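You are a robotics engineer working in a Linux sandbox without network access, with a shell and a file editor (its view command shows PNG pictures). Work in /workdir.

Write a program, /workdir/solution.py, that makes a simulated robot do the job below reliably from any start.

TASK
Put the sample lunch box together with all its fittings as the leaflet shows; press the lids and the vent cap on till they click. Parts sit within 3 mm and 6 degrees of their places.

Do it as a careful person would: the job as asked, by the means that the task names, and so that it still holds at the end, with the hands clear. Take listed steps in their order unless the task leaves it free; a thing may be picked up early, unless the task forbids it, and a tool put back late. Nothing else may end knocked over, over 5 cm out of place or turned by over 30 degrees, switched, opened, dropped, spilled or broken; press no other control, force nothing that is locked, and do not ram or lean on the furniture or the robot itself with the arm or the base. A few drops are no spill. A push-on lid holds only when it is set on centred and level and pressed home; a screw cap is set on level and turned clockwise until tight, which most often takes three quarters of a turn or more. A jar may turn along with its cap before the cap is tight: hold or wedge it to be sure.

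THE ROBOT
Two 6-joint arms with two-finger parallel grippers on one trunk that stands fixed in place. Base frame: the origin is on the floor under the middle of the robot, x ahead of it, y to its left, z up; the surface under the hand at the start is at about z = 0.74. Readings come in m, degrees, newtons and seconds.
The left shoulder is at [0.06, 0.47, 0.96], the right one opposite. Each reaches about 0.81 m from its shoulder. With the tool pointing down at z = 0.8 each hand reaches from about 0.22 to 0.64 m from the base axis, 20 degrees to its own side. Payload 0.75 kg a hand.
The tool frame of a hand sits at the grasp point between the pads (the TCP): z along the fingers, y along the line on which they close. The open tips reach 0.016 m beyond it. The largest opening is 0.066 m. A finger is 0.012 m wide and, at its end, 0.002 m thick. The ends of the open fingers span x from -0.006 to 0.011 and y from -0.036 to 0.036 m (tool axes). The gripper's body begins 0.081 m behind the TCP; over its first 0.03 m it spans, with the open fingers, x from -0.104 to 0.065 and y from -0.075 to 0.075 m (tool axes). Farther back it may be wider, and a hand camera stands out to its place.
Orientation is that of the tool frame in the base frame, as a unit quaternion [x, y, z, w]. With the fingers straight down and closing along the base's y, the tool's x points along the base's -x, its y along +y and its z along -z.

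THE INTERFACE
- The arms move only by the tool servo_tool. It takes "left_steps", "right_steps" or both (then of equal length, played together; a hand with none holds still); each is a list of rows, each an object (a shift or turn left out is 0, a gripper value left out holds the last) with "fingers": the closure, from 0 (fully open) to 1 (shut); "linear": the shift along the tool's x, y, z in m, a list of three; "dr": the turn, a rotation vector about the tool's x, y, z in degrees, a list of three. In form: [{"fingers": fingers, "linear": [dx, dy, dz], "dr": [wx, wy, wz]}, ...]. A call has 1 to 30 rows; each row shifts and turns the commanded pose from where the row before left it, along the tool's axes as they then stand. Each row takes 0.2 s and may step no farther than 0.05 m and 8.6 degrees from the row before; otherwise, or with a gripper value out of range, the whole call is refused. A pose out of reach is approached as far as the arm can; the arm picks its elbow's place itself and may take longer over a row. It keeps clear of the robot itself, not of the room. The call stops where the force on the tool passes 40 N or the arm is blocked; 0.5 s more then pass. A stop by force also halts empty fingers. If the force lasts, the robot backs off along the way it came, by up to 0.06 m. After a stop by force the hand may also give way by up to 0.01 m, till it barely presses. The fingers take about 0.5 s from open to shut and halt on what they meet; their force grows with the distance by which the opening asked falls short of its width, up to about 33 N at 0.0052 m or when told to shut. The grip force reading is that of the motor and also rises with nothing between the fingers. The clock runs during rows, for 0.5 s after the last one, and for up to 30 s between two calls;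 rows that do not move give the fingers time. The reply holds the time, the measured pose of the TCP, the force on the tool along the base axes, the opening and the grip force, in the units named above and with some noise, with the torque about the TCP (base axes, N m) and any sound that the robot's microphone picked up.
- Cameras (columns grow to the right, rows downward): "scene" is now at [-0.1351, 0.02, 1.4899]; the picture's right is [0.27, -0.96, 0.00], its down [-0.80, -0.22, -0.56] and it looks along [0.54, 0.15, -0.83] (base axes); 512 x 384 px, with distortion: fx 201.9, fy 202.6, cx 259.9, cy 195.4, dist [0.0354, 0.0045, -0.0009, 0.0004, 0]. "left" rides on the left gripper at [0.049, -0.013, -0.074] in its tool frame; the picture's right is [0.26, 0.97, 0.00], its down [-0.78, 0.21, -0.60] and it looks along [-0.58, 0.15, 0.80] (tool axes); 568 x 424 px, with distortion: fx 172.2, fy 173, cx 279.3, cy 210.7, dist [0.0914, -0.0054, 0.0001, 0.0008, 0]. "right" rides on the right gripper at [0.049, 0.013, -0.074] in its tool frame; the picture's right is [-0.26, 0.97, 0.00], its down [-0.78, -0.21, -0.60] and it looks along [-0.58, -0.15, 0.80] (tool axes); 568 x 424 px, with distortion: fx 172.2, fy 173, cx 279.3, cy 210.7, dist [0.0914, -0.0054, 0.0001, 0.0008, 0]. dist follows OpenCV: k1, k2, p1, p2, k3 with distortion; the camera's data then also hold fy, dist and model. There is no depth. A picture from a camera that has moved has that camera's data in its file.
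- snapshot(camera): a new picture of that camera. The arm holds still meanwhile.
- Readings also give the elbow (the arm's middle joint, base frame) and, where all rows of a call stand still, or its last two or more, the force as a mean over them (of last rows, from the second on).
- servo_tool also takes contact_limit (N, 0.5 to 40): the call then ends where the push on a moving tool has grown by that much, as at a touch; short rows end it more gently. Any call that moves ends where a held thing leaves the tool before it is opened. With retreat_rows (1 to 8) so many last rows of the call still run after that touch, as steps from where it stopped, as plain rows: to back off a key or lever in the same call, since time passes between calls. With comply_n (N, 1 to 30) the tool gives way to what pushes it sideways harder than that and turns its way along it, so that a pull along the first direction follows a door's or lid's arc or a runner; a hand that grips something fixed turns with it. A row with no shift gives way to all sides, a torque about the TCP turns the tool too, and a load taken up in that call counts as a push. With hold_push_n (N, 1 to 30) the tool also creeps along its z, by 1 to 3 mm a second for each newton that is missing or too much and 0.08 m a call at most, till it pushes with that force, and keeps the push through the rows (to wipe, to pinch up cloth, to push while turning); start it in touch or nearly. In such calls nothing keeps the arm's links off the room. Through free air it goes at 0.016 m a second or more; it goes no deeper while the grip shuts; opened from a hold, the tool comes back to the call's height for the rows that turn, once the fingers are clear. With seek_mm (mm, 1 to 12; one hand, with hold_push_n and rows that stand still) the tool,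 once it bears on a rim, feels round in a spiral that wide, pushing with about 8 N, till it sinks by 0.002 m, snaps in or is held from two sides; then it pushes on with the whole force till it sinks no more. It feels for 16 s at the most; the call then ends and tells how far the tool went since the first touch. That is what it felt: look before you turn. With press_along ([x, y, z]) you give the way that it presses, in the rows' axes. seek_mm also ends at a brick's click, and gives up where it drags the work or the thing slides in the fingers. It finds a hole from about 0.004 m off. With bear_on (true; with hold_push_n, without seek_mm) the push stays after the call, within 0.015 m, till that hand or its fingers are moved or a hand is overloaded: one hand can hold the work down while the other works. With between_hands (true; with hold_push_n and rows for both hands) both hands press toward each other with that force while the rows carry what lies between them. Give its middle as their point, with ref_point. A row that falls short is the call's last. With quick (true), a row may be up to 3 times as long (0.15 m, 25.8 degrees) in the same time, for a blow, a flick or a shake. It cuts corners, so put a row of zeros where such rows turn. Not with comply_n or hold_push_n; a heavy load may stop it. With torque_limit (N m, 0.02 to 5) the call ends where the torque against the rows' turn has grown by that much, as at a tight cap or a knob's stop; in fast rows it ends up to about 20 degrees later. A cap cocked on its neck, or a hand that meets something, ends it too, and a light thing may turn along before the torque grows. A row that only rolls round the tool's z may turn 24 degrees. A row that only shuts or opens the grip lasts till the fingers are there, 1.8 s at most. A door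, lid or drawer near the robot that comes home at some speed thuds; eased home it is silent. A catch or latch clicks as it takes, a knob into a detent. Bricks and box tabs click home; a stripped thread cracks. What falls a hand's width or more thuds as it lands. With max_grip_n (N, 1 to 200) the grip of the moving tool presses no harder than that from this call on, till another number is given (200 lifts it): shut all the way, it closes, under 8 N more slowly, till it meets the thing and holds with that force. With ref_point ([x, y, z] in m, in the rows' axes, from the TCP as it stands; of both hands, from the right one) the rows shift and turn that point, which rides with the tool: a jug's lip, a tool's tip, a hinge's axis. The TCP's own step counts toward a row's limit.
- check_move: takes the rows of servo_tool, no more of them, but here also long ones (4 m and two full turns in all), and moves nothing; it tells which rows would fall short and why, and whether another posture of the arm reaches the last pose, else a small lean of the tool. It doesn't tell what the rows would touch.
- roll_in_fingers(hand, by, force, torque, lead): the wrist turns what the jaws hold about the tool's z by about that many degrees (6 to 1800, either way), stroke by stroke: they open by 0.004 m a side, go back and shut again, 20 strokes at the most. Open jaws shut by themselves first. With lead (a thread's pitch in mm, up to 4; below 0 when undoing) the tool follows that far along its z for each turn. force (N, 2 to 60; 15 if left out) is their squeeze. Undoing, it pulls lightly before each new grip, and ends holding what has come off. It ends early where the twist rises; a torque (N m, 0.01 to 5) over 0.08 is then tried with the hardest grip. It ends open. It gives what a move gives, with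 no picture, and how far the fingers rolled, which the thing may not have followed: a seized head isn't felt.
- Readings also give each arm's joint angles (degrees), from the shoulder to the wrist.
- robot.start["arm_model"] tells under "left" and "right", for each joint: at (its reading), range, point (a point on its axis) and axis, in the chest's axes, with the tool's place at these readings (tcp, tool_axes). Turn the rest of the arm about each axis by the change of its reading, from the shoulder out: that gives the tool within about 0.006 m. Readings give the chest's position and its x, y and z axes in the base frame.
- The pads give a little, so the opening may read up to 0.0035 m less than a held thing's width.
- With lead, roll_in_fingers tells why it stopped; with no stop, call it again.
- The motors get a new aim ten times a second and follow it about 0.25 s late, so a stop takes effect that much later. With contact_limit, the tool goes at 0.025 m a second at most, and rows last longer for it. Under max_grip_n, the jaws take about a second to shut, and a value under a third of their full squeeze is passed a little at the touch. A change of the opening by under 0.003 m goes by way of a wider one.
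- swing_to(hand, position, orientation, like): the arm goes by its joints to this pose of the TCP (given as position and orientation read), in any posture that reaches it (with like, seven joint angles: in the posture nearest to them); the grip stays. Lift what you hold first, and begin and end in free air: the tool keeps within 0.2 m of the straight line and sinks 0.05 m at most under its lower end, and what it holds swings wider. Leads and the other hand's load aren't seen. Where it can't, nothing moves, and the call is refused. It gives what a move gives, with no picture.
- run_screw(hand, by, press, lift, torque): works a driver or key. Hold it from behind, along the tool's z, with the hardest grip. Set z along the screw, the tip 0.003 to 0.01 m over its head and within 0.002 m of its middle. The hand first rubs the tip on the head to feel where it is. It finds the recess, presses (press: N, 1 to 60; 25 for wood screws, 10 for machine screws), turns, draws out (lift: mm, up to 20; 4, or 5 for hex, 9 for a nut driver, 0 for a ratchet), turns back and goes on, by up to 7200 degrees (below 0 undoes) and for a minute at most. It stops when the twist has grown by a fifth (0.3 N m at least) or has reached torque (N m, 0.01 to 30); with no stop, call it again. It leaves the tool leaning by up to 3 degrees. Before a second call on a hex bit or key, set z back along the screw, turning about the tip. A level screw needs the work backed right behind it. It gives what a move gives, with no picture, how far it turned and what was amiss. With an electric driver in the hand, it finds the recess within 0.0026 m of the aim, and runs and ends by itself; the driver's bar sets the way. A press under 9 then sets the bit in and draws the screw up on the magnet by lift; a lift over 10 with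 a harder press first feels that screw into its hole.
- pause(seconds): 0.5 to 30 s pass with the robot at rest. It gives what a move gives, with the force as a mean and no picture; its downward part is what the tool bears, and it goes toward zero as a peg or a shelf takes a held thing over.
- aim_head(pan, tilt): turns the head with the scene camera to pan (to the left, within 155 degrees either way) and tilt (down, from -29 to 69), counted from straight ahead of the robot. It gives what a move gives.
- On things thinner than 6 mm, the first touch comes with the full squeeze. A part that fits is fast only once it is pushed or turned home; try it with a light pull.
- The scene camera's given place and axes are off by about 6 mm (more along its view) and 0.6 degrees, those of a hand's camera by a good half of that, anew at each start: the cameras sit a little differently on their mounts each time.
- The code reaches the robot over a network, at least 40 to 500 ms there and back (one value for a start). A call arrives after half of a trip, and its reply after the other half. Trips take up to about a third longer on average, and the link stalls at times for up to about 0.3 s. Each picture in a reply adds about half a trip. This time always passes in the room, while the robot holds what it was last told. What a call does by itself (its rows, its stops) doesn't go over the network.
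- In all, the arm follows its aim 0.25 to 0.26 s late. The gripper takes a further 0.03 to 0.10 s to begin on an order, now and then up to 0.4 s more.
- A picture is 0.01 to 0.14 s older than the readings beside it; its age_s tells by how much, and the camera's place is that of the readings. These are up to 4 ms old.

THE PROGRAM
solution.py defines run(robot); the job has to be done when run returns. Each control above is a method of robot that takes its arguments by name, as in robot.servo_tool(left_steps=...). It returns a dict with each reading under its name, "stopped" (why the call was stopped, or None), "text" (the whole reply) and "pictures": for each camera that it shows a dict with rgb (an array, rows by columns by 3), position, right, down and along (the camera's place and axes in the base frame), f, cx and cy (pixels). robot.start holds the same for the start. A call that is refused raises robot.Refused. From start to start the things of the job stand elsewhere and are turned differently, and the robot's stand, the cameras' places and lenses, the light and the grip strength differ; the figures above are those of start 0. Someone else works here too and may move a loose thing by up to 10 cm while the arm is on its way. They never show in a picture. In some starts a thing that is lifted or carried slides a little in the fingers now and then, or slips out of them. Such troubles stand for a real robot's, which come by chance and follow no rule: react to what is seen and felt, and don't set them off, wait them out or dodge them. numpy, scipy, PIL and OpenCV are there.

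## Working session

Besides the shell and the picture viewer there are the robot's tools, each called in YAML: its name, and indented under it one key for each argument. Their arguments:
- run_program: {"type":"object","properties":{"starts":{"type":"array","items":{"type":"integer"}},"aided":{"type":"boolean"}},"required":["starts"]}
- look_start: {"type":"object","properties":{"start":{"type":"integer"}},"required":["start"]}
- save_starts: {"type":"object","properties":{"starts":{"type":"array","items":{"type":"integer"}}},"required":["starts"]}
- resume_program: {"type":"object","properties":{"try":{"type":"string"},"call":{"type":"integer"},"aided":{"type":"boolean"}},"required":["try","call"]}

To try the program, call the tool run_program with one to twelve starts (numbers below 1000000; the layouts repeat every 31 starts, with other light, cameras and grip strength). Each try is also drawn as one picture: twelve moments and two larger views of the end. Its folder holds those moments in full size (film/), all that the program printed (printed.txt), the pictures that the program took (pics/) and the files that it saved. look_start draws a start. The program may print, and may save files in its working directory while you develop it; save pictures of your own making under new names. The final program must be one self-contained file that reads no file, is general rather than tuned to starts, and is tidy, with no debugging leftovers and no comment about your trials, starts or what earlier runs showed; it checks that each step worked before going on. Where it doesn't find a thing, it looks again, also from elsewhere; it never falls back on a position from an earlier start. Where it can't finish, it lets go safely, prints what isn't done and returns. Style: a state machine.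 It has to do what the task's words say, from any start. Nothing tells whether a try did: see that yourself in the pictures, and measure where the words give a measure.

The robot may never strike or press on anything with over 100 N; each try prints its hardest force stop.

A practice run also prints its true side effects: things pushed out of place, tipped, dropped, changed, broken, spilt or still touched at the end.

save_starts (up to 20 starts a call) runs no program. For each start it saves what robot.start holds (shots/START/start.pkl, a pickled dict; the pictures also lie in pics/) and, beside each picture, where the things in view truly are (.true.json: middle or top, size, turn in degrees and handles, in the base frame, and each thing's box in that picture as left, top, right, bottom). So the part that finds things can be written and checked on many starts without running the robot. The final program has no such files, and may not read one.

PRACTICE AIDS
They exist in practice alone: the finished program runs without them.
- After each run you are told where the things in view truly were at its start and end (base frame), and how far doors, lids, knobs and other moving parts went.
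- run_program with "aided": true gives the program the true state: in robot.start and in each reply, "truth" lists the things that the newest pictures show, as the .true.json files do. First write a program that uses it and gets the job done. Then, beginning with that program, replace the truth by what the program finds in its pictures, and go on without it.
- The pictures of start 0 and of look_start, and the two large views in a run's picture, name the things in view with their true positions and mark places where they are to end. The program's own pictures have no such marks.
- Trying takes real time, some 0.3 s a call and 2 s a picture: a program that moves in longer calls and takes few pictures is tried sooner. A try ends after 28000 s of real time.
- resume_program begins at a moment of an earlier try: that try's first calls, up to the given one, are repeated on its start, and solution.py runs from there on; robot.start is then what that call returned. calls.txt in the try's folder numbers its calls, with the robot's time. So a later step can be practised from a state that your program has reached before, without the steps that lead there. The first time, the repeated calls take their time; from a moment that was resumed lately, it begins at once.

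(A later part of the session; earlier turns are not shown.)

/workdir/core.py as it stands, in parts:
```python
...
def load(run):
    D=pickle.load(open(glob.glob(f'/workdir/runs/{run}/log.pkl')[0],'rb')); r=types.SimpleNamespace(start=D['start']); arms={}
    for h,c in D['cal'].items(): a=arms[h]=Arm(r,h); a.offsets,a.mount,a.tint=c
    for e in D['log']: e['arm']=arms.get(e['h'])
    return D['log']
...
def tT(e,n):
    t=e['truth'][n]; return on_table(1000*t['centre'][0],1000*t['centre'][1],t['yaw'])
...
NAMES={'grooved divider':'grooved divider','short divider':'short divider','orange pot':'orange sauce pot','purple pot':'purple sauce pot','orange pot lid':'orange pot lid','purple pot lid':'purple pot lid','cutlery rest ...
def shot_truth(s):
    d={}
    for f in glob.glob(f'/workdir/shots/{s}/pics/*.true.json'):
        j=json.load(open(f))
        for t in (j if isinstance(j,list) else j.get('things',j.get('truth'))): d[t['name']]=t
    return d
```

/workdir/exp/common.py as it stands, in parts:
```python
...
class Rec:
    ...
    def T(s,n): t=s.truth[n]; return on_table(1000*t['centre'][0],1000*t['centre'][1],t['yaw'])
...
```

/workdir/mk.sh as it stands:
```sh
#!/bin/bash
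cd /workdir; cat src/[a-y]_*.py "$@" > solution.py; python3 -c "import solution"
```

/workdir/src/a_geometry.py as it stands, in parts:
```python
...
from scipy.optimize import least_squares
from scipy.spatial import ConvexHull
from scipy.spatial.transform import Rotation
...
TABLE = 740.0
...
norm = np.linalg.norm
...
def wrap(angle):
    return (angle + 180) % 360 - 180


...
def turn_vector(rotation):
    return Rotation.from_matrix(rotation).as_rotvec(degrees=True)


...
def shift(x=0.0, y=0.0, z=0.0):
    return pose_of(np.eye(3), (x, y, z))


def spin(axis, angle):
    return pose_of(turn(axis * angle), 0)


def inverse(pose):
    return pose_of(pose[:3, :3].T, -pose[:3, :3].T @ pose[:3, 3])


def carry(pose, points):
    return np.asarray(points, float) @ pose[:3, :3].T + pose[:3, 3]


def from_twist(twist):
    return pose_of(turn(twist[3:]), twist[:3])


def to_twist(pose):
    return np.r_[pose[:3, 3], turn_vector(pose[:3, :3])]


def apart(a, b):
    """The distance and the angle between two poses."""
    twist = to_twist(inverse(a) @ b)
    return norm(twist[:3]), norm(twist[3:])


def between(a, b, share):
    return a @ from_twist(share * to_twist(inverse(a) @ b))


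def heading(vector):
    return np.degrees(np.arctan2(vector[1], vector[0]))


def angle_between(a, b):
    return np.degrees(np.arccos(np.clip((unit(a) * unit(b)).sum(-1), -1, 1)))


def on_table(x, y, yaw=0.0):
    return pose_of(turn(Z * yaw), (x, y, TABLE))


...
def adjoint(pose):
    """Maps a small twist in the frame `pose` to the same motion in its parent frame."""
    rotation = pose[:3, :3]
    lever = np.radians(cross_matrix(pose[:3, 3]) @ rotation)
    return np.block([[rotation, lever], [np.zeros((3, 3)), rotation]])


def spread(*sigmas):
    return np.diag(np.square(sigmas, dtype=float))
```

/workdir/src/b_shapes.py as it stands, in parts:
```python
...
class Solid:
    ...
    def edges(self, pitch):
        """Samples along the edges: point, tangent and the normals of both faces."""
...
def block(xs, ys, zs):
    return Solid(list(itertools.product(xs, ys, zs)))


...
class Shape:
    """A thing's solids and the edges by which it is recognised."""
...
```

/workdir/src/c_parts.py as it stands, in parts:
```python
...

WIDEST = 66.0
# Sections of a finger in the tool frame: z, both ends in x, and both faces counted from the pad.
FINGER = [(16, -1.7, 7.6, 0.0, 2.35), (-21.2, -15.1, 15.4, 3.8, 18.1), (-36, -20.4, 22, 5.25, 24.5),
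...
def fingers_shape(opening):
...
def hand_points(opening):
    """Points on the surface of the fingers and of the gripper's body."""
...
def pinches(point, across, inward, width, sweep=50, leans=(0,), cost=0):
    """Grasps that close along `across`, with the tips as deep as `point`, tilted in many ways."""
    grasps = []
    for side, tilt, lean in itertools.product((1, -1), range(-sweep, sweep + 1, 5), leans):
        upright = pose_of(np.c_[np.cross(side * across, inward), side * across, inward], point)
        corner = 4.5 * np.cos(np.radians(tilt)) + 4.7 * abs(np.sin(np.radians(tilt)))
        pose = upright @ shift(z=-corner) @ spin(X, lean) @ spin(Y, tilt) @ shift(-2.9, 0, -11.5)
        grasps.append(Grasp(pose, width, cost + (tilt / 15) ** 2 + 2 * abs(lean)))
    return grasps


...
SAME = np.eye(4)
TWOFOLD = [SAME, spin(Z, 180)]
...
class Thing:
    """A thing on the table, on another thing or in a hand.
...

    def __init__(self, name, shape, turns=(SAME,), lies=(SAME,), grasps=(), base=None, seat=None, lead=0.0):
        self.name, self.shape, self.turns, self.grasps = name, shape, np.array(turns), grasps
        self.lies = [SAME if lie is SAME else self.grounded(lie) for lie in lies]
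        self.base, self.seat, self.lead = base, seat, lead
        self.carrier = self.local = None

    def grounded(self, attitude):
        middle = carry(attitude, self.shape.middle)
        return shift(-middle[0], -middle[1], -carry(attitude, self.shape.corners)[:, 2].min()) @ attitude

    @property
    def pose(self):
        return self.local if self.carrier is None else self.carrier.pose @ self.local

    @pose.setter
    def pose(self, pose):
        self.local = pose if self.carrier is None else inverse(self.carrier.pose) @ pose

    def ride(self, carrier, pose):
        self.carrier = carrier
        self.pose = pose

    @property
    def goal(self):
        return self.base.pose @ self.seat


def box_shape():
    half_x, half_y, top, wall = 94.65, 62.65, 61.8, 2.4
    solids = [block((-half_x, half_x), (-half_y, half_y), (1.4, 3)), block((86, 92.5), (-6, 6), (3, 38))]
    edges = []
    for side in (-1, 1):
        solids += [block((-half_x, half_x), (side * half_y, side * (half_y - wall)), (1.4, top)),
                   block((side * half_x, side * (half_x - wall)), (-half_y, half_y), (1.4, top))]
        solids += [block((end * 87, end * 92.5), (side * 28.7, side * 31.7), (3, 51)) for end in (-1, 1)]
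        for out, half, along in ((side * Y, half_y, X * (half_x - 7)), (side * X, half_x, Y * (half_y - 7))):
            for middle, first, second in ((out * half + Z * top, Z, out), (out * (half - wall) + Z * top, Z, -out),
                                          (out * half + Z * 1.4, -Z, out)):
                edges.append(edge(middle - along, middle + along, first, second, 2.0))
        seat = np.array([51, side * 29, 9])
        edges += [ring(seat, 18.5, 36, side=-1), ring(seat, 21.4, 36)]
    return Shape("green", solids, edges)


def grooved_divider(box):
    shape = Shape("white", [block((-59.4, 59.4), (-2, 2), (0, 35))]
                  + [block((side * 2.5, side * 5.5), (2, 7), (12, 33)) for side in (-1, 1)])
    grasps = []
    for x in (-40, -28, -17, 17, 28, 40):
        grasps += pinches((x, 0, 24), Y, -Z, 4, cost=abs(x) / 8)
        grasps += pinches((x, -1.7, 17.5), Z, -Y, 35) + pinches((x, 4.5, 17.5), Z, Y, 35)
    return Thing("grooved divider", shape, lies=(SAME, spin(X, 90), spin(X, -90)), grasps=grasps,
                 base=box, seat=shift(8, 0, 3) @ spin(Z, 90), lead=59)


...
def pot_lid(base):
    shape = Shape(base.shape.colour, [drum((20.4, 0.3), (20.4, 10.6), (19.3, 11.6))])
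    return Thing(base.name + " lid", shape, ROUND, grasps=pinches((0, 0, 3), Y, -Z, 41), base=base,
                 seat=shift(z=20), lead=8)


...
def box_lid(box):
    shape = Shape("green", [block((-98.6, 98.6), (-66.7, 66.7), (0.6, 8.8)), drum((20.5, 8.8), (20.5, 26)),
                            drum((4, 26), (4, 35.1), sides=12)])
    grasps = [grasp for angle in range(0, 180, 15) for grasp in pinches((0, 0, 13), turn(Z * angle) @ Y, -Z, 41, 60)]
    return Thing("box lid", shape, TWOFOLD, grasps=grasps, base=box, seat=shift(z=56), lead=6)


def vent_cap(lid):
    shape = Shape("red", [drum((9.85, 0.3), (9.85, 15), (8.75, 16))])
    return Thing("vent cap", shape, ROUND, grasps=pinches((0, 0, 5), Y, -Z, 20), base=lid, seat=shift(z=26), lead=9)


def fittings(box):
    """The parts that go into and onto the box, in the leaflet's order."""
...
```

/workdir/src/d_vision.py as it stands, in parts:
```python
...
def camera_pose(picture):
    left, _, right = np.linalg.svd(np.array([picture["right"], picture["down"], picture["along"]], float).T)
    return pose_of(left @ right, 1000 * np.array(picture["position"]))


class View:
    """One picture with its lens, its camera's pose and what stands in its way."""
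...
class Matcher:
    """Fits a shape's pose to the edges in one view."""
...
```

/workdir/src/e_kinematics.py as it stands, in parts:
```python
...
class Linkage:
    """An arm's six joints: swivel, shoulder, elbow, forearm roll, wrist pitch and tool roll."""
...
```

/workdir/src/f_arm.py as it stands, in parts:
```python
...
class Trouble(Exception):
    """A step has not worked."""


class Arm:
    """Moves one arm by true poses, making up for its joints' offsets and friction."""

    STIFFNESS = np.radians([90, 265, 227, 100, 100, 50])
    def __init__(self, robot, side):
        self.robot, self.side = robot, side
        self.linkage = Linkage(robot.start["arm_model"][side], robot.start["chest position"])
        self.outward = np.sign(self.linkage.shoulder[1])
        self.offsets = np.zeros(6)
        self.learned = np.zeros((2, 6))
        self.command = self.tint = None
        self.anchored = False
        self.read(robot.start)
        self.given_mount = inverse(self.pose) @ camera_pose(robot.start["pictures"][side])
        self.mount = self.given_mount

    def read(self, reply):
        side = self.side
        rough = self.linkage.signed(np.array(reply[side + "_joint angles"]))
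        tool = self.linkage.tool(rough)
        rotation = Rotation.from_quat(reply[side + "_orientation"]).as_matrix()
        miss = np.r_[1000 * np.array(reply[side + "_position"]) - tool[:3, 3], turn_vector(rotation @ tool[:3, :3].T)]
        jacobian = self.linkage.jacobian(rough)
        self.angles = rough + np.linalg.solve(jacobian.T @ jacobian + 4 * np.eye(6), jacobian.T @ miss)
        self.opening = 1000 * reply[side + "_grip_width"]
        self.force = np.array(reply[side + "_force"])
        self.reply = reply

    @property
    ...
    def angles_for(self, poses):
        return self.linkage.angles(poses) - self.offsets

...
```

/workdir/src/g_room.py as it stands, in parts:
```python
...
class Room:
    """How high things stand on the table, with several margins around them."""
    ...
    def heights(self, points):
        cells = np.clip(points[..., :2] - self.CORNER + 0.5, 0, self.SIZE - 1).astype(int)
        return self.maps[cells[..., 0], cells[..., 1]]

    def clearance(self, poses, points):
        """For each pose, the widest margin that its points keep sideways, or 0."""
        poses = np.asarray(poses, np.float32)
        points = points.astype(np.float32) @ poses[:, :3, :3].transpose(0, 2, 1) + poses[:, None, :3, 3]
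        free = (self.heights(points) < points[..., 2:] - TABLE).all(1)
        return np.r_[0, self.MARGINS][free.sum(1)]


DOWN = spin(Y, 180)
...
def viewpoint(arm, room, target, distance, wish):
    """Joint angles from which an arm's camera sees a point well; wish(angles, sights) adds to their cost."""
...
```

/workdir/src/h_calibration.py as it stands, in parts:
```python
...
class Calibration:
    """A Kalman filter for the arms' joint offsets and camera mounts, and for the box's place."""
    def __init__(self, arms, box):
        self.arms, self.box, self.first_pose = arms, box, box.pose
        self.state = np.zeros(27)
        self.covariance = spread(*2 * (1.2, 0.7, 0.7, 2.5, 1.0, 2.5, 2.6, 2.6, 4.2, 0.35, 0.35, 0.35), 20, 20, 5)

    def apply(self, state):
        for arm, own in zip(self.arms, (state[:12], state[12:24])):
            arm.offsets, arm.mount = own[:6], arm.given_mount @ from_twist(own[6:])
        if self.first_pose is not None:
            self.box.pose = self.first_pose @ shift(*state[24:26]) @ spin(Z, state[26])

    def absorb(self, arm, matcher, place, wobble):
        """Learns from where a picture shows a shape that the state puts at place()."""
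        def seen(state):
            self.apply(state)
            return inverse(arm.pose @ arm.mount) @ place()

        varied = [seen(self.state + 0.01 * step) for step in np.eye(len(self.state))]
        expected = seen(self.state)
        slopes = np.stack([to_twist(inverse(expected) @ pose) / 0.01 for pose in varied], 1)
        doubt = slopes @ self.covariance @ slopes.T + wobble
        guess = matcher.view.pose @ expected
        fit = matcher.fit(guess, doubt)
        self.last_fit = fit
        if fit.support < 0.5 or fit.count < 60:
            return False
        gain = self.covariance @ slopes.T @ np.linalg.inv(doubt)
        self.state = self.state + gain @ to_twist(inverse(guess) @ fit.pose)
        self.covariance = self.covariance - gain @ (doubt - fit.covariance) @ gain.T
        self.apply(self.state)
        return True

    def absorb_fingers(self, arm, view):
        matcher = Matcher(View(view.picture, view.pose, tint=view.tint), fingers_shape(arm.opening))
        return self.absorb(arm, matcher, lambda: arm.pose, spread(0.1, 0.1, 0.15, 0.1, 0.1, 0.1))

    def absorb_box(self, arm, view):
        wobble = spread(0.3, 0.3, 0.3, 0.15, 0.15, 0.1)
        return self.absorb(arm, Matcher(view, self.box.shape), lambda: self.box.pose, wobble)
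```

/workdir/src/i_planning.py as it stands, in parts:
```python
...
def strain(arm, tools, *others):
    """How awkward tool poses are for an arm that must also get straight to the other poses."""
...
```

View /workdir/v/a.png

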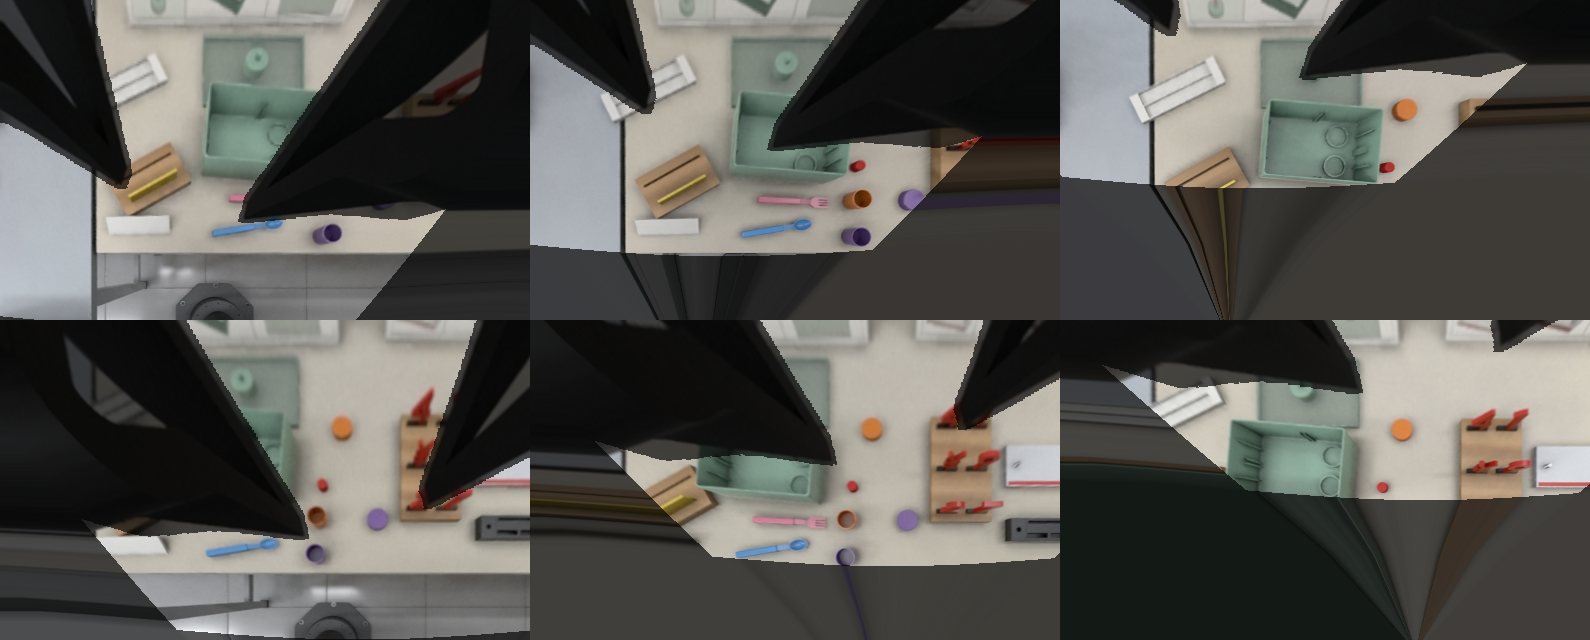

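```bash
cd /workdir && cat > t3.py <<'E'
exec(open('core.py').read())
for s,n in ((18,'purple pot lid'),(19,'orange pot lid')):
    st=pickle.load(open(f'shots/{s}/start.pkl','rb')); r=types.SimpleNamespace(start=st); a=Arm(r,'right'); e={'truth':shot_truth(s)}
    box=Thing('box',box_shape()); box.pose=tT(e,NAMES['box']); parts=fittings(box)
    for p in parts: p.pose=tT(e,NAMES[p.name])
    p=[p for p in parts if p.name==n][0]; two=e['truth']['two numeral']['centre']
    tools = p.pose @ p.turns[:, None] @ np.array([grasp.pose for grasp in p.grasps]); c=strain(a,tools,shift(z=70)@tools); T=tools[np.isfinite(c)]
    room=Room([(Shape('wood',[block((-20,180),(-80,24),(0,77))]),on_table(1000*two[0],1000*two[1]))])
    room2=Room([(Shape('wood',[block((-6,166),(-76,20),(0,77)),block((-20,180),(-86,30),(0,17))]),on_table(1000*two[0],1000*two[1]))])
    print(len(T),np.bincount(room.clearance(T,hand_points(44))),np.bincount(room2.clearance(T,hand_points(44))))
    for t in T[::12]:
        P=carry(t,hand_points(44)); bad=room2.heights(P)[:,0]>=P[:,2]-740
        print(a.angles_for(t),np.degrees(np.arccos(-t[2,2])).round(),bad.sum(),hand_points(44)[bad][:2].ravel())
E
python3 t3.py
```

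```text
98 [98] [94  2  2]
[ 45.   66.   51.8 -59.3  35.8  83. ] 50.0 4 [  11.2  -80.  -100.    23.   -80.  -100. ]
[  42.2   62.7   56.7  -47.3   27.1 -115.3] 45.0 9 [ -24.    68.6 -100.   -24.    68.6  -73. ]
[ 34.2  60.4  60.9  26.3  15.7 -32.4] 45.0 14 [  23.   -68.6 -100.    23.   -57.1 -100. ]
[ 32.6  65.1  46.7  20.4  36.9 145.6] 35.0 29 [-112.   -25.  -138.  -112.   -25.  -126.8]
[26.2 68.8 46.9 57.9 42.  94.9] 50.0 59 [ -24.   -45.7 -100.   -24.   -34.3 -100. ]
[ 42.   63.1  55.2 -45.4  27.8  62.5] 45.0 7 [ -0.5 -80.  -73.   11.2 -80.  -73. ]
[36.7 68.2 37.7 -1.9 44.1  3.7] 30.0 0 []
[31.  61.1 63.4 66.5 19.1 99.5] 50.0 65 [ -28.1   35.9  -69.2  -24.    11.4 -100. ]
[26.2 68.8 46.9 57.9 42.  94.9] 50.0 59 [ -24.   -45.7 -100.   -24.   -34.3 -100. ]
182 [182] [174   6   2]
[ 44.8  68.8  45.9 -57.3  53.3  93.2] 50.0 10 [-12.2 -80.  -73.   -0.5 -80.  -73. ]
[ 42.6  63.   56.2 -53.8  41.8 -94.8] 45.0 16 [-25.6  48.2 -50.3 -28.2  49.  -57.5]
[ 40.6  59.1  64.5 -57.1  30.9 -98.5] 45.0 28 [-28.2  49.  -57.5 -28.1  49.  -69.2]
[  38.1   56.6   70.   -58.1   20.7 -105.4] 45.0 41 [-28.1  29.4 -69.2 -28.1  35.9 -69.2]
[32.5 63.3 46.   0.3 45.6 -0.7] 25.0 5 [ 68.  -27.  -86.7  68.  -16.2 -70. ]
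[ 28.3  59.3  58.1  26.2  32.9 -43.1] 35.0 11 [ 45.5  27.  -95.   45.5  27.  -70. ]
[ 26.5  61.8  52.8  31.7  40.5 -56.4] 35.0 7 [ 23.   45.7 -73.   45.5  27.  -95. ]
[ 24.9  65.8  44.6  33.9  49.9 -65.8] 35.0 4 [ 23.   57.1 -73.   23.   68.6 -73. ]
[  40.4   64.8   47.4  -34.6   48.1 -113.5] 35.0 9 [-28.2  49.  -57.5 -28.1  49.  -69.2]
[  39.7   59.7   60.4  -43.5   33.9 -112.1] 40.0 16 [-28.1  49.  -69.2 -28.1  42.5 -69.2]
[  37.5   57.2   65.7  -39.3   24.9 -124.2] 40.0 24 [ -24.    22.9  -73.  -112.    -5.  -138. ]
[ 35.   56.1  67.1 -24.2  19.   32.2] 40.0 15 [ 34.2 -27.  -95.   45.5 -27.  -95. ]
[ 30.   56.2  66.9  25.8  19.4 -34.6] 40.0 18 [ 23.   27.  -86.7  34.2  27.  -95. ]
[ 27.6  57.7  63.7  38.2  26.5 -55.1] 40.0 15 [ 23.   34.3 -73.   23.   27.  -86.7]
[ 25.5  60.3  58.3  42.4  35.4 -67. ] 40.0 11 [ 20.   49.  -69.2  23.   45.7 -73. ]
[ 24.9  65.8  44.6  33.9  49.9 -65.8] 35.0 4 [ 23.   57.1 -73.   23.   68.6 -73. ]
```

```bash
cd /workdir && grep -rhi "short\|stop" runs/00[7-9]*/printed.txt runs/010*/printed.txt runs/0*/out.txt 2>/dev/null | cut -c1-700 | head -8; sed -n 1,6p runs/012_start4/calls.txt | cut -c1-300; python3 - <<'E'
import pickle
s=pickle.load(open('/workdir/shots/0/start.pkl','rb')); print(s.keys()); print(s['text'][:300])
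E
```

```text
{'stopped': None, 'text': 'every row is in reach', 'every row is in reach': '', 'truth': [{'name': 'sample lunch box', 'centre': [0.43, 0.06, 0.771], 'size': [0.19, 0.126, 0.062], 'yaw': -90.0, 'tilt': 0, 'foot_top_z': [0.74, 0.802]}, {'name': 'grooved divider', 'centre': [0.388, 0.222, 0.744], 'size': [0.119, 0.009, 0.035], 'yaw': 171.0, 'tilt': 90, 'foot_top_z': [0.74, 0.749]}, {'name': 'short divider', 'centre': [0.256, 0.275, 0.762], 'size': [0.097, 0.004, 0.035], 'yaw': -89.0, 'tilt': 0, 'foot_top_z': [0.745, 0.78]}, {'name': 'orange sauce pot', 'centre': [0.349, -0.088, 0.754], 'size': [0.036, 0.036, 0.028], 'yaw': -151.0, 'tilt': 0, 'foot_top_z': [0.74, 0.768]}, {'name': 'purple sauce
left hand would fall short: row 1 (row 1: joint 2 at its end (1 is at the shoulder); short by 0.162 m and 0.0 degrees; no clear posture reaches the last pose from here)
730 [485.21 236.8  756.1 ] [-0.39 -3.2   0.23  0.21  2.54 -0.18] [-3.3  1.2  1.4] stopped in row 3 (left hand): the force on the tool passed its limit at 40 N (the readings are from after the stop); the commanded pose is now the measured one
stops so far: 1, the hardest at 40 N
stopped in row 3 (left hand): the force on the tool passed its limit at 40 N (the readings are from after the stop); the commanded pose is now the measured one
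92 short divider 0 5.6163195168038476 [ 0.06 -0.47  0.12  0.26  0.24 -0.17] None
95 short divider 0 12.299461122696489 [ 0.12 -7.45  0.09 -0.3  -0.22  0.44] None
98 short divider 90 9.718841732809404 [ 0.26 -6.49  0.22 -2.41 -0.49  2.16] None
1 1.9 s swing_to
2 3.9 s swing_to
3 7.5 s servo_tool
4 7.8 s snapshot
5 10.2 s servo_tool
6 10.6 s snapshot
dict_keys(['stopped', 'text', 'time', 'left_position', 'left_orientation', 'left_force', 'left_wrist_torque', 'left_grip_width', 'left_grip_force', 'left_joint angles', 'left_elbow', 'right_position', 'right_orientation', 'right_force', 'right_wrist_torque', 'right_grip_width', 'right_grip_force', 'right_joint angles', 'right_elbow', 'chest position', 'chest axes', 'head pan, tilt', 'pictures', 'arm_model'])
time: 0.0
left_position: [0.3437, 0.0803, 0.9912]
left_orientation: [0.002, 1.0, 0.01, -0.008]
left_force: [0.7, -0.7, 1.3]
left_wrist_torque: [-0.05, 0.04, 0.03]
left_grip_width: 0.066
left_grip_force: 0.1
left_joint angles: [53.9, 26.5, 0.0, 65.6, 0.1, 89.3, 53.6]
left_elbow: [0.1702, 0.3191, 1.20
```

```bash
cd /workdir && grep -rh -B4 -A6 "stopped in row 3" runs/*/out.txt runs/*/printed.txt 2>/dev/null | cut -c1-260 | head -40; grep -rhi "fell short\|short of\|short by" runs/*/*.txt | cut -c1-400 | head -5
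```

```text
750 [485.67 239.99 755.61] [-0.04 -0.82  0.31  0.23  0.07 -0.18] [-6.   3.2  5.1] None
745 [485.78 240.   755.5 ] [-0.05 -1.43  0.38  0.3   0.57 -0.19] [-7.   3.8 11.8] None
740 [485.99 239.99 755.38] [-0.04 -2.02  0.4   0.31  1.12 -0.19] [-11.2   6.2  19.5] None
735 [486.11 239.98 755.28] [-0.04 -2.61  0.43  0.31  1.69 -0.19] [-15.3   8.7  27.2] None
730 [485.21 236.8  756.1 ] [-0.39 -3.2   0.23  0.21  2.54 -0.18] [-3.3  1.2  1.4] stopped in row 3 (left hand): the force on the tool passed its limit at 40 N (the readings are from after the stop); the commanded pose is now the measured one
time: 92.0
left_position: [0.4852, 0.2368, 0.7561]
left_orientation: [0.003, 1.0, 0.0, 0.004]
left_force: [-3.3, 1.2, 1.4]
left_mean force: [-19.17, 10.59, 32.14]
left_wrist_torque: [-0.11, -0.03, 0.02]
--
chest position: [-0.0001, 0.0002, 0.9599]
chest axes: [[1.0, -0.0001, 0.0], [0.0001, 1.0, 0.0], [0.0, 0.0, 1.0]]
head pan, tilt: [1.5, 55.6]
stops so far: 1, the hardest at 40 N
stopped in row 3 (left hand): the force on the tool passed its limit at 40 N (the readings are from after the stop); the commanded pose is now the measured one
up [475.21 242.99 804.61] [-0.28 -0.75  0.42  0.1   2.71  0.12] [[ 0.31  1.87  0.89  0.22  0.3   0.3 ]
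 [-0.31  0.43 -0.12 -0.22 -0.1  -0.3 ]]
left hand would fall short: row 1 (row 1: joint 2 at its end (1 is at the shoulder); short by 0.162 m and 0.0 degrees; no clear posture reaches the last pose from here)
67 (230, -200, 760, 0, 0) [ 57.82  21.5  127.69  -0.    30.8   57.82] right hand would fall short: row 1 (row 1: the arm would meet the robot's body; short by 0.006 m and 0.0 degrees; no clear posture reaches the last pose from here; it does with the tool turned by [-11.0, 11.0, 0.0] degrees about the base axes)
67 (230, -200, 760, 0, 30) [ 75.46  22.94 136.13 -68.35  31.38 138.39] right hand would fall short: row 1 (row 1: the arm would meet the robot's body; short by 0.038 m and 7.0 degrees; no clear posture reaches the last pose from here)
67 (230, -200, 780, 0, 45) [ 83.94  24.93 137.4  -78.46  45.86 155.12] right hand would fall short: row 1 (row 1: the arm would meet the robot's body; short by 0.037 m and 11.0 degrees; no clear posture reaches the last pose from here)
68 (200, -100, 760, 90, 0) [ 69.29  30.23 109.71   0.    40.06 -20.71] right hand would fall short: row 1 (row 1: the arm would meet the robot's body; short by 0.067 m and 29.0 degrees; no clear posture reaches the last pose from here)
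```

```bash
cd /workdir && python3 - <<'E'
def sub(p,a,b,n=1):
    s=open(p).read(); assert a in s,(p,a); open(p,'w').write(s.replace(a,b) if n==0 else s.replace(a,b,n))
p='src/f_arm.py'
s=open(p).read(); a=s.index('    @property\n    def pose')
s=s[:a].replace("        self.offsets = np.zeros(6)\n","        self.offsets, self.flange = np.zeros(6), SAME\n").replace("self.command = self.tint = None","self.command = self.tint = self.load = None").replace("self.anchored = False","self.anchored, self.clicks = False, 0").replace('''        self.force = np.array(reply[side + "_force"])
        self.reply = reply
''','''        self.clicks += "click" in reply["text"]
''')+'''    @property
    def pose(self):
        return self.pose_at(self.angles)

    def pose_at(self, angles):
        return self.linkage.tool(angles + self.offsets) @ self.flange

    def angles_for(self, poses):
        return self.linkage.angles(poses @ inverse(self.flange)) - self.offsets

    def look(self):
        picture = self.robot.snapshot(camera=self.side)["pictures"][self.side]
        self.angles = self.linkage.angles(camera_pose(picture) @ inverse(self.given_mount))
        return self.view_of(picture, self.opening)

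    def view_of(self, picture, opening):
        tool = self.pose_at(self.linkage.angles(camera_pose(picture) @ inverse(self.given_mount)))
        view = View(picture, tool @ self.mount, [(fingers_shape(opening), tool)], self.tint)
        self.tint = view.tint
        return view

    def resting_command(self, angles):
        return self.linkage.tool(angles - self.linkage.lags(angles).mean(0))

    def swing(self, angles):
        """A move by the joints, after which the command is known exactly."""
        command = self.resting_command(angles)
        self.read(self.robot.swing_to(hand=self.side, position=(command[:3, 3] / 1000).tolist(),
                                      orientation=Rotation.from_matrix(command[:3, :3]).as_quat().tolist()))
        self.command, self.anchored = command, True

    def send(self, commands, opening=None):
        """Plays commanded poses as rows."""
        poses = [self.command]
        for goal in commands:
            start = poses[-1]
            count = int(max(np.array(apart(start, goal)) / (48, 8.4))) + 1
            poses += [between(start, goal, (i + 1) / count) for i in range(count)]
        twists = [to_twist(inverse(a) @ b).round(6) for a, b in zip(poses, poses[1:])]
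        rows = [{"linear": (twist[:3] / 1000).tolist(), "dr": twist[3:].tolist()} for twist in twists]
        if opening is not None:
            rows[0]["fingers"] = float(np.clip(1 - opening / WIDEST, 0, 1))
        for first in range(0, len(rows), 30):
            reply = self.robot.servo_tool(**{self.side + "_steps": rows[first:first + 30]})
            self.read(reply)
            if reply["stopped"] or "short by" in reply["text"]:
                self.command, self.anchored = self.resting_command(self.angles), False
                raise Halted(f"the {self.side} arm was halted")
        self.command = poses[-1]

    def grip(self, opening):
        self.send([self.command], opening)

    def follow(self, path, opening=None, learn=False):
        """Goes through joint angles, one row each, and comes to rest in the middle of the friction band."""
        commands, before = [], self.angles
        for angles in path:
            lags = self.linkage.lags(angles) + self.learned
            rising = np.clip(0.5 + (angles - before) * len(path) / 0.24, 0, 1)
            commands.append(angles - lags[0] * (1 - rising) - lags[1] * rising)
            before = angles
        self.send(map(self.linkage.tool, commands + commands[-1:] + [before - lags.mean(0)]), opening)
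        if learn:
            miss = np.clip(self.angles - before, -0.25, 0.25)
            self.learned = np.clip(self.learned + 0.3 * miss * np.array([1 - rising, rising]) ** 2, -0.6, 0.6)

    def line(self, goal, pace=20.0, **options):
        """Goes straight to a pose, by `pace` mm a row."""
        start = self.pose
        distance, angle = apart(start, goal)
        shares = eased(int(max(distance, 5 * angle) / pace) + 2)
        self.follow([self.angles_for(between(start, goal, share)) for share in shares], **options)

    def miss(self, goal, way=Z):
        """How far the fingertips are from a pose, across a direction and along it."""
        miss = carry(self.pose, TIP) - carry(goal, TIP)
        return norm(np.cross(miss, way)), miss @ way

    def settle(self, goal, way=Z, within=0.6):
        """Corrects the pose till it lies on the line through the goal."""
        for _ in range(4):
            aside, along = self.miss(goal, way)
            if aside < within and abs(along) < 3 and apart(self.pose, goal)[1] < 1:
                break
            self.line(goal, learn=True)

    def push(self, force):
        """Bears down on what the hand touches, for a moment."""
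        jacobian = np.degrees(self.linkage.jacobian(self.angles)[:3]) / 1000
        start = self.angles - self.linkage.lags(self.angles).mean(0)
        bend = jacobian.T @ (-force * Z) / np.degrees(self.STIFFNESS)
        self.send(self.linkage.tool(start + share * np.degrees(bend)) for share in (0.3, 0.55, 0.75, 0.9, 1, 1, 1))
        self.send([self.resting_command(self.angles)])


def eased(count):
    shares = np.linspace(0, 1, count + 1)[1:]
    return (shares + np.sin(shares * np.pi / 2) ** 2) / 2
'''
s=s.replace('''    """A step has not worked."""
''','''    """A step has not worked."""


class Halted(Trouble):
    """The robot has ended a move early."""
''')
s=s.replace('''        jacobian = np.degrees(self.linkage.jacobian(self.angles)[:3]) / 1000
        start = self.angles - self.linkage.lags(self.angles).mean(0)
        bend = jacobian.T @ (-force * Z) / np.degrees(self.STIFFNESS)
        self.send(self.linkage.tool(start + share * np.degrees(bend)) for''','''        levers = np.degrees(self.linkage.jacobian(self.angles)[2]) / 1000
        start, bend = self.angles - self.linkage.lags(self.angles).mean(0), -force * levers / self.STIFFNESS
        self.send(self.linkage.tool(start + share * bend) for''')
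open(p,'w').write(s)

p='src/h_calibration.py'
sub(p,'''        self.state = np.zeros(27)
        self.covariance = spread(*2 * (1.2, 0.7, 0.7, 2.5, 1.0, 2.5, 2.6, 2.6, 4.2, 0.35, 0.35, 0.35), 20, 20, 5)
''','''        joints, mount, flange = (1.2, 0.7, 0.7, 2.5, 1.0, 2.5), (2.6, 2.6, 4.2, 0.35, 0.35, 0.35), (0.7, 0.7, 0.7)
        self.covariance = spread(*2 * (joints + mount + flange), 20, 20, 5)
        self.state = np.zeros(len(self.covariance))
''')
sub(p,'''(state[:12], state[12:24])):
            arm.offsets, arm.mount = own[:6], arm.given_mount @ from_twist(own[6:])''','''state[:-3].reshape(2, -1)):
            arm.offsets, arm.mount, arm.flange = own[:6], arm.given_mount @ from_twist(own[6:12]), shift(*own[12:])''')
sub(p,"shift(*state[24:26]) @ spin(Z, state[26])","shift(*state[-3:-1]) @ spin(Z, state[-1])")
sub(p,"        self.last_fit = fit\n","")

p='src/g_room.py'
sub(p,"        free = (self.heights(points) < points[..., 2:] - TABLE).all(1)\n","        levels = points[..., 2:] - TABLE\n        free = ((self.heights(points) <= np.maximum(levels, 0)) & (levels > -3)).all(1)\n")

p='src/c_parts.py'
sub(p,"WIDEST = 66.0\n","WIDEST, TIP = 66.0, np.array([2.9, 0, 11.5])\n")
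sub(p,"shift(-2.9, 0, -11.5)","shift(*-TIP)")
sub(p,"base=None, seat=None, lead=0.0):","base=None, seat=None, lead=0.0, snaps=False,\n                 bulk=None):")
sub(p,"self.base, self.seat, self.lead = base, seat, lead\n","self.base, self.seat, self.lead, self.snaps = base, seat, lead, snaps\n        self.bulk = bulk or shape\n")
sub(p,"seat=shift(z=20), lead=8)","seat=shift(z=20), lead=8, snaps=True)")
sub(p,"seat=shift(z=56), lead=6)","seat=shift(z=56), lead=6, snaps=True)")
sub(p,"seat=shift(z=26), lead=9)","seat=shift(z=26), lead=9,\n                 snaps=True)")
sub(p,'''    @property
    def goal(self):
        return self.base.pose @ self.seat
''','''    @property
    def middle(self):
        return carry(self.pose, self.shape.middle)

    @property
    def goal(self):
        return self.base.pose @ self.seat

    def nearest_turn(self, pose):
        """Of the poses that look like the present one, the one nearest to the given pose."""
        poses = self.pose @ self.turns
        return poses[(poses[:, :3, :3] * pose[:3, :3]).sum((1, 2)).argmax()]
''')
sub(p,'''def grooved_divider(box):''','''def divider_holder():
    return Thing("divider holder", Shape("wood", [block((-70, 70), (-42.5, 42.5), (0, 17))]), TWOFOLD)


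def numeral_rack():
    foot = block((-100, 100), (-57.5, 57.5), (0, 17))
    rows = [block((x - 9, x + 9), (-51, 51), (17, 80)) for x in (-80, 0, 80)]
    return Thing("numeral rack", Shape("wood", [foot]), TWOFOLD, bulk=Shape("wood", [foot] + rows))


def grooved_divider(box):''')
E
cat > src/j_bench.py <<'E'


# ---------------------------------------------------------------- the bench

TRUNK = Shape("black", [block((100, 181), (-520, 580), (0, 115))])
LEAFLETS = Shape("white", [block((0, 300), (-520, 580), (0, 255))])

# How far a thing may be from where it is thought to be: shifts in mm, then turns in degrees.
ROUGHLY, CLOSELY = (5, 5, 0.7, 0.4, 0.4, 5), (1.2, 1.2, 0.5, 0.25, 0.25, 1)
SLID, GRIPPED = (4, 0.3, 4, 2, 8, 1), (1.2, 0.25, 1.2, 0.8, 2, 0.5)


class Bench:
    """What is known of the things on the table."""

    def __init__(self):
        self.box, self.holder, self.rack = Thing("box", box_shape()), divider_holder(), numeral_rack()
        self.parts = fittings(self.box)
        self.things = [self.box, self.holder, self.rack, *self.parts]
        self.back = 660.0

    def known(self, *but):
        return [thing for thing in self.things if thing.local is not None and thing not in but]

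    def room(self, *but):
        standing = [(thing.bulk, thing.pose) for thing in self.known(*but) if not isinstance(thing.carrier, Arm)]
        return Room(standing + [(TRUNK, on_table(0, 0)), (LEAFLETS, on_table(self.back, 0))])

    def matcher(self, view, thing):
        return Matcher(view, thing.shape, [(other.shape, other.pose) for other in self.known(thing)])

    def refit(self, view, thing, doubt):
        """Corrects a thing's pose by a picture; False if the picture doesn't show it there."""
        guess = on_table(*thing.pose[:2, 3], heading(thing.pose[:3, 0])) if thing is self.box else thing.pose
        pivot = thing.carrier.pose @ shift(*TIP) if isinstance(thing.carrier, Arm) else shift(*thing.middle)
        frame = adjoint(inverse(guess) @ pivot)
        fit = self.matcher(view, thing).fit(guess, frame @ spread(*doubt) @ frame.T)
        if fit.support < 0.42 or fit.count < 12:
            return False
        thing.pose = fit.pose
        return True
E
cat > src/m_hands.py <<'E'


# ---------------------------------------------------------------- handling

class Hands:
    """What the two arms do with things."""

    DETOURS = [(out, up) for out in (0, 12, 25) for up in (0, 5, 10, 16, 24, 34)]

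    def __init__(self, arms, bench):
        self.arms, self.bench = arms, bench

    def other(self, arm):
        return self.arms[arm is self.arms[0]]

    @staticmethod
    def home(arm):
        return arm.angles_for(shift(330, 470 * arm.outward, 1030) @ DOWN)

    @staticmethod
    def hull(arm, opening=None):
        """Points on a hand and on its load, in the tool frame."""
        points = hand_points(max(arm.opening, opening or 0))
        return points if arm.load is None else np.r_[points, carry(arm.load.local, arm.load.shape.edges[::3, 0])]

    def park(self, arm):
        if abs(arm.angles - self.home(arm)).max() > 10:
            self.travel(arm, self.home(arm))

    def go(self, arm, angles, opening=None):
        """Takes one arm somewhere, with the other out of its way."""
        self.park(self.other(arm))
        self.travel(arm, angles, opening)

    def travel(self, arm, goal, opening=None):
        """Goes by the joints, in an arch that clears the things on the table and the other hand."""
        if not arm.anchored:
            arm.swing(arm.angles)
        room, hull, other, start = self.bench.room(), self.hull(arm, opening), self.other(arm), arm.angles
        neighbour = cKDTree(carry(other.pose, self.hull(other)))

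        def path(shares, out, up):
            arch = np.sin(np.pi * shares)[:, None] * (out * arm.outward, -up, 0.6 * up, 0, 0.4 * up, 0)
            return np.clip(start + shares[:, None] * (goal - start) + arch, Linkage.LOW - 1, Linkage.HIGH + 1)

        shares = np.linspace(0, 1, int(abs(goal - start).max() / 3) + 12)[1:-1]
        for detour in sorted(self.DETOURS, key=sum):
            poses = np.array([arm.pose_at(angles) for angles in path(shares, *detour)])
            sunk = np.array([shift(z=-22 * np.sin(np.pi * share)) @ pose for share, pose in zip(shares, poses)])
            if room.clearance(sunk, hull).min() > 0 and all(
                    neighbour.query(carry(pose, hull[::3]), distance_upper_bound=25)[0].min() > 25 for pose in poses):
                speed = abs(np.diff(path(shares, *detour), axis=0)).max(0) * len(shares)
                arm.follow(path(eased(int(max(speed / (4.5, 4, 5, 7, 7, 7))) + 2), *detour), opening)
                return
        raise Trouble(f"the {arm.side} arm finds no free way")

    def close_on(self, arm, thing, hold, way=Z):
        """From where it sees the thing, the hand closes in against the direction `way` and grips it."""
        def above(height):
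            return shift(*height * way) @ thing.pose @ hold.pose

        near = carry(inverse(hold.pose), thing.shape.edges[:, 0]) - TIP
        hover = min((near[abs(near[:, 0]) < 25] @ (way @ above(0)[:3, :3])).max(initial=0) + 12, 40)
        arm.line(above(hover), opening=min(hold.width + 30, WIDEST), learn=True)
        if not self.bench.refit(arm.look(), thing, CLOSELY):
            raise Lost(thing)
        arm.line(above(hover), opening=hold.opening, learn=True)
        arm.settle(above(hover), way, 1.0)
        arm.line(above(0), 8)
        if arm.miss(above(0), way)[1] > 1.2:
            arm.line(above(-0.5), 8)
        if arm.miss(above(0), way)[1] > 4:
            raise Trouble(f"the fingers don't get down to the {thing.name}")
        arm.grip(0)
        slid = to_twist(inverse(arm.pose) @ above(0)) * (1, 0, 1, 1, 1, 0)
        thing.ride(arm, arm.pose @ from_twist(slid) @ inverse(hold.pose))
        arm.load, arm.load_width = thing, hold.width
        self.feel_load(arm)

    def pick(self, arm, thing, hold):
        self.close_on(arm, thing, hold)
        arm.line(shift(z=RISE) @ arm.pose, 14)
        self.feel_load(arm)

    def feel_load(self, arm):
        if not max(arm.load_width - 5, 0.4) < arm.opening < arm.load_width + 3:
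            raise Lost(arm.load)

    def see_load(self, arm, view):
        self.feel_load(arm)
        return self.bench.refit(view, arm.load, GRIPPED) or self.bench.refit(view, arm.load, SLID)

    def let_go(self, arm, opening, carrier=None):
        arm.load.ride(carrier, arm.load.pose)
        arm.load = None
        arm.grip(opening)

    def insert(self, arm, hold):
        """Sets the load into its seat."""
        thing, bench = arm.load, self.bench

        def above(height):
            return shift(z=height) @ thing.goal @ hold.turn @ inverse(thing.local)

        self.go(arm, arm.angles_for(above(max(RISE, thing.lead + 30))))
        view = arm.look()
        self.see_load(arm, view)
        bench.refit(view, bench.box, ROUGHLY)
        for attempt in range(4):
            arm.line(above(thing.lead + 6), 14, learn=True)
            view = arm.look()
            self.see_load(arm, view)
            bench.refit(view, bench.box, CLOSELY)
            arm.settle(above(thing.lead + 5), within=0.5)
            if self.lower(arm, above, thing.lead):
                return
        raise Trouble(f"the {thing.name} doesn't go into its place")

    def lower(self, arm, above, lead):
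        for height in [*np.arange(lead - 8, 4, -13), -2]:
            arm.line(above(height), 6)
            if arm.miss(above(max(height, 0)))[1] > 3.5 and not arm.load.snaps:
                return False
        return True
E
python3 - <<'E'
def sub(p,a,b,n=1):
    s=open(p).read(); assert a in s,(p,a); open(p,'w').write(s.replace(a,b,n))
sub('/workdir/src/a_geometry.py','import ConvexHull','import ConvexHull, cKDTree')
sub('/workdir/src/f_arm.py','class Halted','''class Lost(Trouble):
    """A thing is not where it was thought to be."""

    def __init__(self, thing):
        super().__init__(f"the {thing.name} is not where it was")
        self.thing = thing


class Halted''')
E
cat > sub.py <<'E'
def sub(p,a,b,n=1):
    p=p if '/' in p else __import__('glob').glob(f'/workdir/src/{p}_*.py')[0]
    s=open(p).read(); assert a in s,(p,a); open(p,'w').write(s.replace(a,b,n))
def cut(p,a,b,new):
    p=p if '/' in p else __import__('glob').glob(f'/workdir/src/{p}_*.py')[0]
    s=open(p).read(); i=s.index(a); j=s.index(b,i+1) if b else len(s); open(p,'w').write(s[:i]+new+s[j:])
E
cat > src/i_planning.py <<'E'


# ---------------------------------------------------------------- planning

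RISE = 70.0
CRAMP = np.array([np.inf, 25, 14, 0, 5, 0, 0, 0])
Hold = namedtuple("Hold", "pose turn width opening")


def strain(arm, tools, *others):
    """How awkward tool poses are for an arm that must also get straight to the other poses."""
    first, cost = arm.angles_for(tools), 0
    for angles in (first, *map(arm.angles_for, others)):
        margin = arm.linkage.margin(angles)
        fine = (margin > 0) & (abs(angles - first).max(-1) < 70)
        cost = cost + np.where(fine, np.maximum(20 - margin, 0) ** 2 / 60, np.inf)
    return cost


class Reach:
    """What each grasp costs an arm that holds a thing at a pose, in the best of the thing's turns."""

    def __init__(self, arm, room, thing, pose, grasps=None):
        self.grasps = grasps = grasps or thing.grasps
        tools = pose @ thing.turns[:, None] @ np.array([grasp.pose for grasp in grasps])
        costs = strain(arm, tools, shift(z=RISE) @ tools) + np.where(tools[..., 2, 2] < -0.45, 0, np.inf)
        widths, clearances = np.array([grasp.width for grasp in grasps]), np.zeros(costs.shape, int)
        for width in set(widths):
            chosen = np.isfinite(costs) & (widths == width)
            clearances[chosen] = room.clearance(tools[chosen], hand_points(width + 3))
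        costs += CRAMP[clearances] + [grasp.cost / 2 for grasp in grasps]
        best = costs.argmin(0), np.arange(len(widths))
        self.costs, self.turns, self.clearances = costs[best], thing.turns[best[0]], clearances[best]

    def hold(self, index):
        grasp, turned = self.grasps[index], self.turns[index]
        return Hold(turned @ grasp.pose, turned, grasp.width, min(grasp.width + 3 + self.clearances[index], WIDEST))
E
cat > exp/common.py <<'E'

np.set_printoptions(precision=1,suppress=True,linewidth=170)
import pickle,types,time,traceback
NAMES={'orange pot':'orange sauce pot','purple pot':'purple sauce pot','spoon':'thick spoon','fork':'thick fork','box lid':'lunch box lid','box':'sample lunch box','numeral rack':'numeral holder'}
LOG=[]; G=types.SimpleNamespace(t=0,out=None,tag='',truth={},fresh={},reply=None)
def P(*a):
    if G.out is None: G.out=open('out.txt','w')
    print('%.0f'%G.t,*[('%.2f'%x if isinstance(x,float) else x) for x in a],file=G.out,flush=True)
class Rec:
    def __init__(s,robot):
        s.r=robot; s.start=robot.start; s.Refused=robot.Refused; G.truth={t['name']:t for t in robot.start.get('truth',[])}
    def __getattr__(s,n):
        def f(**k):
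            r=getattr(s.r,n)(**k); G.t=r.get('time',G.t)
            if n=='snapshot': G.fresh={t['name']:t for t in r.get('truth',[])}; G.truth={**G.truth,**G.fresh}
            else:
                G.reply=r
                for l in r['text'].split('\n'):
                    if not l.startswith(('time','left_','right_','chest','head','stops so far')): P('   TEXT',l[:260])
            return r
        return f
def TT(n): t=G.truth[NAMES.get(n,n)]; return on_table(1000*t['centre'][0],1000*t['centre'][1],t['yaw'])
def wrapm(cls,name):
    def deco(f):
        old=getattr(cls,name); setattr(cls,name,lambda *a,**k:f(old,*a,**k))
    return deco
@wrapm(Arm,'look')
def _(old,a):
    v=old(a); pic=dict(v.picture); pic['rgb']=cv2.imencode('.png',np.asarray(pic['rgb'],np.uint8))[1]
    LOG.append(dict(h=a.side,tag=G.tag,t=G.t,pic=pic,opening=a.opening,truth=G.truth,fresh=list(G.fresh),fits=[])); return v
@wrapm(Matcher,'fit')
def _(old,m,g,c):
    G.fit=old(m,g,c); G.guess=g; G.cov=c; return G.fit
@wrapm(Bench,'refit')
def _(old,b,v,t,d,*r):
    poses={x.name:x.pose for x in b.known()}; ok=old(b,v,t,d,*r); f=G.fit; tr=G.fresh.get(NAMES.get(t.name,t.name))
    LOG[-1]['fits'].append(dict(name=t.name,guess=G.guess,cov=G.cov,pose=f.pose,support=f.support,poses=poses,ok=ok))
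    dm=carry(f.pose,t.shape.middle)-carry(G.guess,t.shape.middle)
    P('  fit#%d'%(len(LOG)-1),t.name,'ok' if ok else 'FAIL',float(f.support),f.count,'d',np.r_[dm,turn_vector(f.pose[:3,:3]@G.guess[:3,:3].T)],*(['err',carry(f.pose,t.shape.middle)-1000*np.array(tr['centre']),'tilt',tr['tilt']] if tr else []))
    return ok
@wrapm(Arm,'line')
def _(old,a,g,*r,**k):
    z=a.pose[2,3]; old(a,g,*r,**k); P('    line dz %.0f miss'%(g[2,3]-z),carry(a.pose,TIP)-carry(g,TIP),'w %.1f'%a.opening)
@wrapm(Arm,'grip')
def _(old,a,w):
    old(a,w); P('    grip',float(w),'->',a.opening,G.reply[a.side+'_grip_force'])
def save(robot,arms):
    st=dict(robot.start); st['pictures']={k:{**p,'rgb':None} for k,p in st.get('pictures',{}).items()}
    pickle.dump(dict(log=LOG,start=st,cal={a.side:(a.offsets,a.mount,a.tint,a.flange) for a in arms}),open('log.pkl','wb'))
def rel(n):
    t=G.truth[NAMES.get(n,n)]; b=TT('box'); return carry(inverse(b),1000*np.array(t['centre'])),wrap(t['yaw']-heading(b[:3,0])),t['tilt'],1000*np.array(t['foot_top_z'])-740
E
cat > exp/t4.py <<'E'
def prepare(robot):
    arms=[Arm(robot,'left'),Arm(robot,'right')]; B=Bench(); H=Hands(arms,B); box=B.box; box.pose=TT('box'); B.back=box.pose[0,3]+235
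    C=Calibration(arms,box)
    for a in arms: a.swing(H.home(a))
    for a in arms[::-1]:
        G.tag='survey'
        for x,tilt,w in ((320,-3,66),(420,5,66),(510,14,66)):
            H.go(a,a.angles_for(shift(x,20+180*a.outward,1025)@spin(Y,180-tilt)@spin(Z,15*a.outward)),w); v=a.look(); C.absorb_fingers(a,v)
        G.tag='box'
        for r4,r6,d,w in ((0,0,220,66),(-30,-65,200,66),(30,-130,200,50),(0,0,160,66),(30,65,200,40),(-30,130,200,66)):
            q,c=viewpoint(a,B.room(),box.pose[:3,3]+30*Z,d,lambda q,s:abs(q[:,3]-r4)*.5+abs(q[:,5]-r6)*.5+angle_between(s,-Z)*.7+np.maximum(50-q[:,2],0))
            H.go(a,q,w); v=a.look(); f=C.absorb_fingers(a,v); ok=C.absorb_box(a,v); P('cal',a.side,f,ok,float(G.fit.support),a.offsets,a.flange[:3,3],box.pose[:3,3]-TT('box')[:3,3])
    for t in B.things[1:]:
        if t is B.rack: t.pose=on_table(*TT('two numeral')[:2,3]+(80,-28))
        else: t.pose=TT(t.name)
    g=B.parts[0]; z=G.truth[g.name]['centre'][2]
    g.pose=g.pose@(g.lies[2] if z<.752 else shift(z=5*(z>.76))); B.parts[1].pose=B.parts[1].pose@shift(z=5)
    return arms,B,H
def run(robot):
    robot=Rec(robot); arms,B,H=prepare(robot); L,R=arms
    try:
        g=B.parts[0]; G.tag='ribs'; ax=g.pose[:3,0]; ay=np.cross(Z,ax)
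        for want in (-Z,-Z+.8*ax,-Z-.8*ax,-Z+.7*ax+.7*ay,-Z-.7*ax-.7*ay):
            q,c=viewpoint(L,B.room(),g.middle,140,lambda q,s:2*angle_between(s,want)); H.go(L,q,66); L.look()
        for p in B.parts[1:]:
            G.tag=p.name; room=B.room(p); p.pose=TT(p.name)@shift(z=5*(p is B.parts[1])); best=None
            for a in arms:
                A,D=Reach(a,room,p,p.pose),Reach(a,room,p,p.goal); c=A.costs+D.costs
                if best is None or c.min()<best[0]: best=c.min(),a,A.hold(c.argmin()),D.hold(c.argmin())
            c,a,h1,h2=best; P('PART',p.name,a.side,float(c),h1.opening,h2.opening,'tilt',float(angle_between(h1.pose[:3,2],-Z)))
            if c>1e5: continue
            try:
                H.go(a,a.angles_for(shift(z=RISE)@p.pose@h1.pose),66)
                if not B.refit(a.look(),p,ROUGHLY): raise Lost(p)
                H.pick(a,p,h1); H.insert(a,h2)
                if p.snaps:
                    for F in (12,18,24,30,35):
                        n=a.clicks; z=a.pose[:3,3]; a.push(F); a.look(); P('push',F,a.pose[:3,3]-z,a.clicks-n,rel(p.name))
                        if a.clicks>n: break
                H.let_go(a,h2.opening,p.base); p.pose=p.goal
            except Trouble as e:
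                P('TROUBLE',e)
                if a.load: H.let_go(a,h2.opening)
            a.line(shift(z=RISE)@a.pose); a.grip(66); v=a.look(); B.refit(v,B.box,ROUGHLY); B.refit(v,p,CLOSELY); P('RESULT',p.name,rel(p.name))
    except Exception: P(traceback.format_exc())
    save(robot,arms)
E
./mk.sh exp/common.py exp/t4.py
```

```text
(no output)
```

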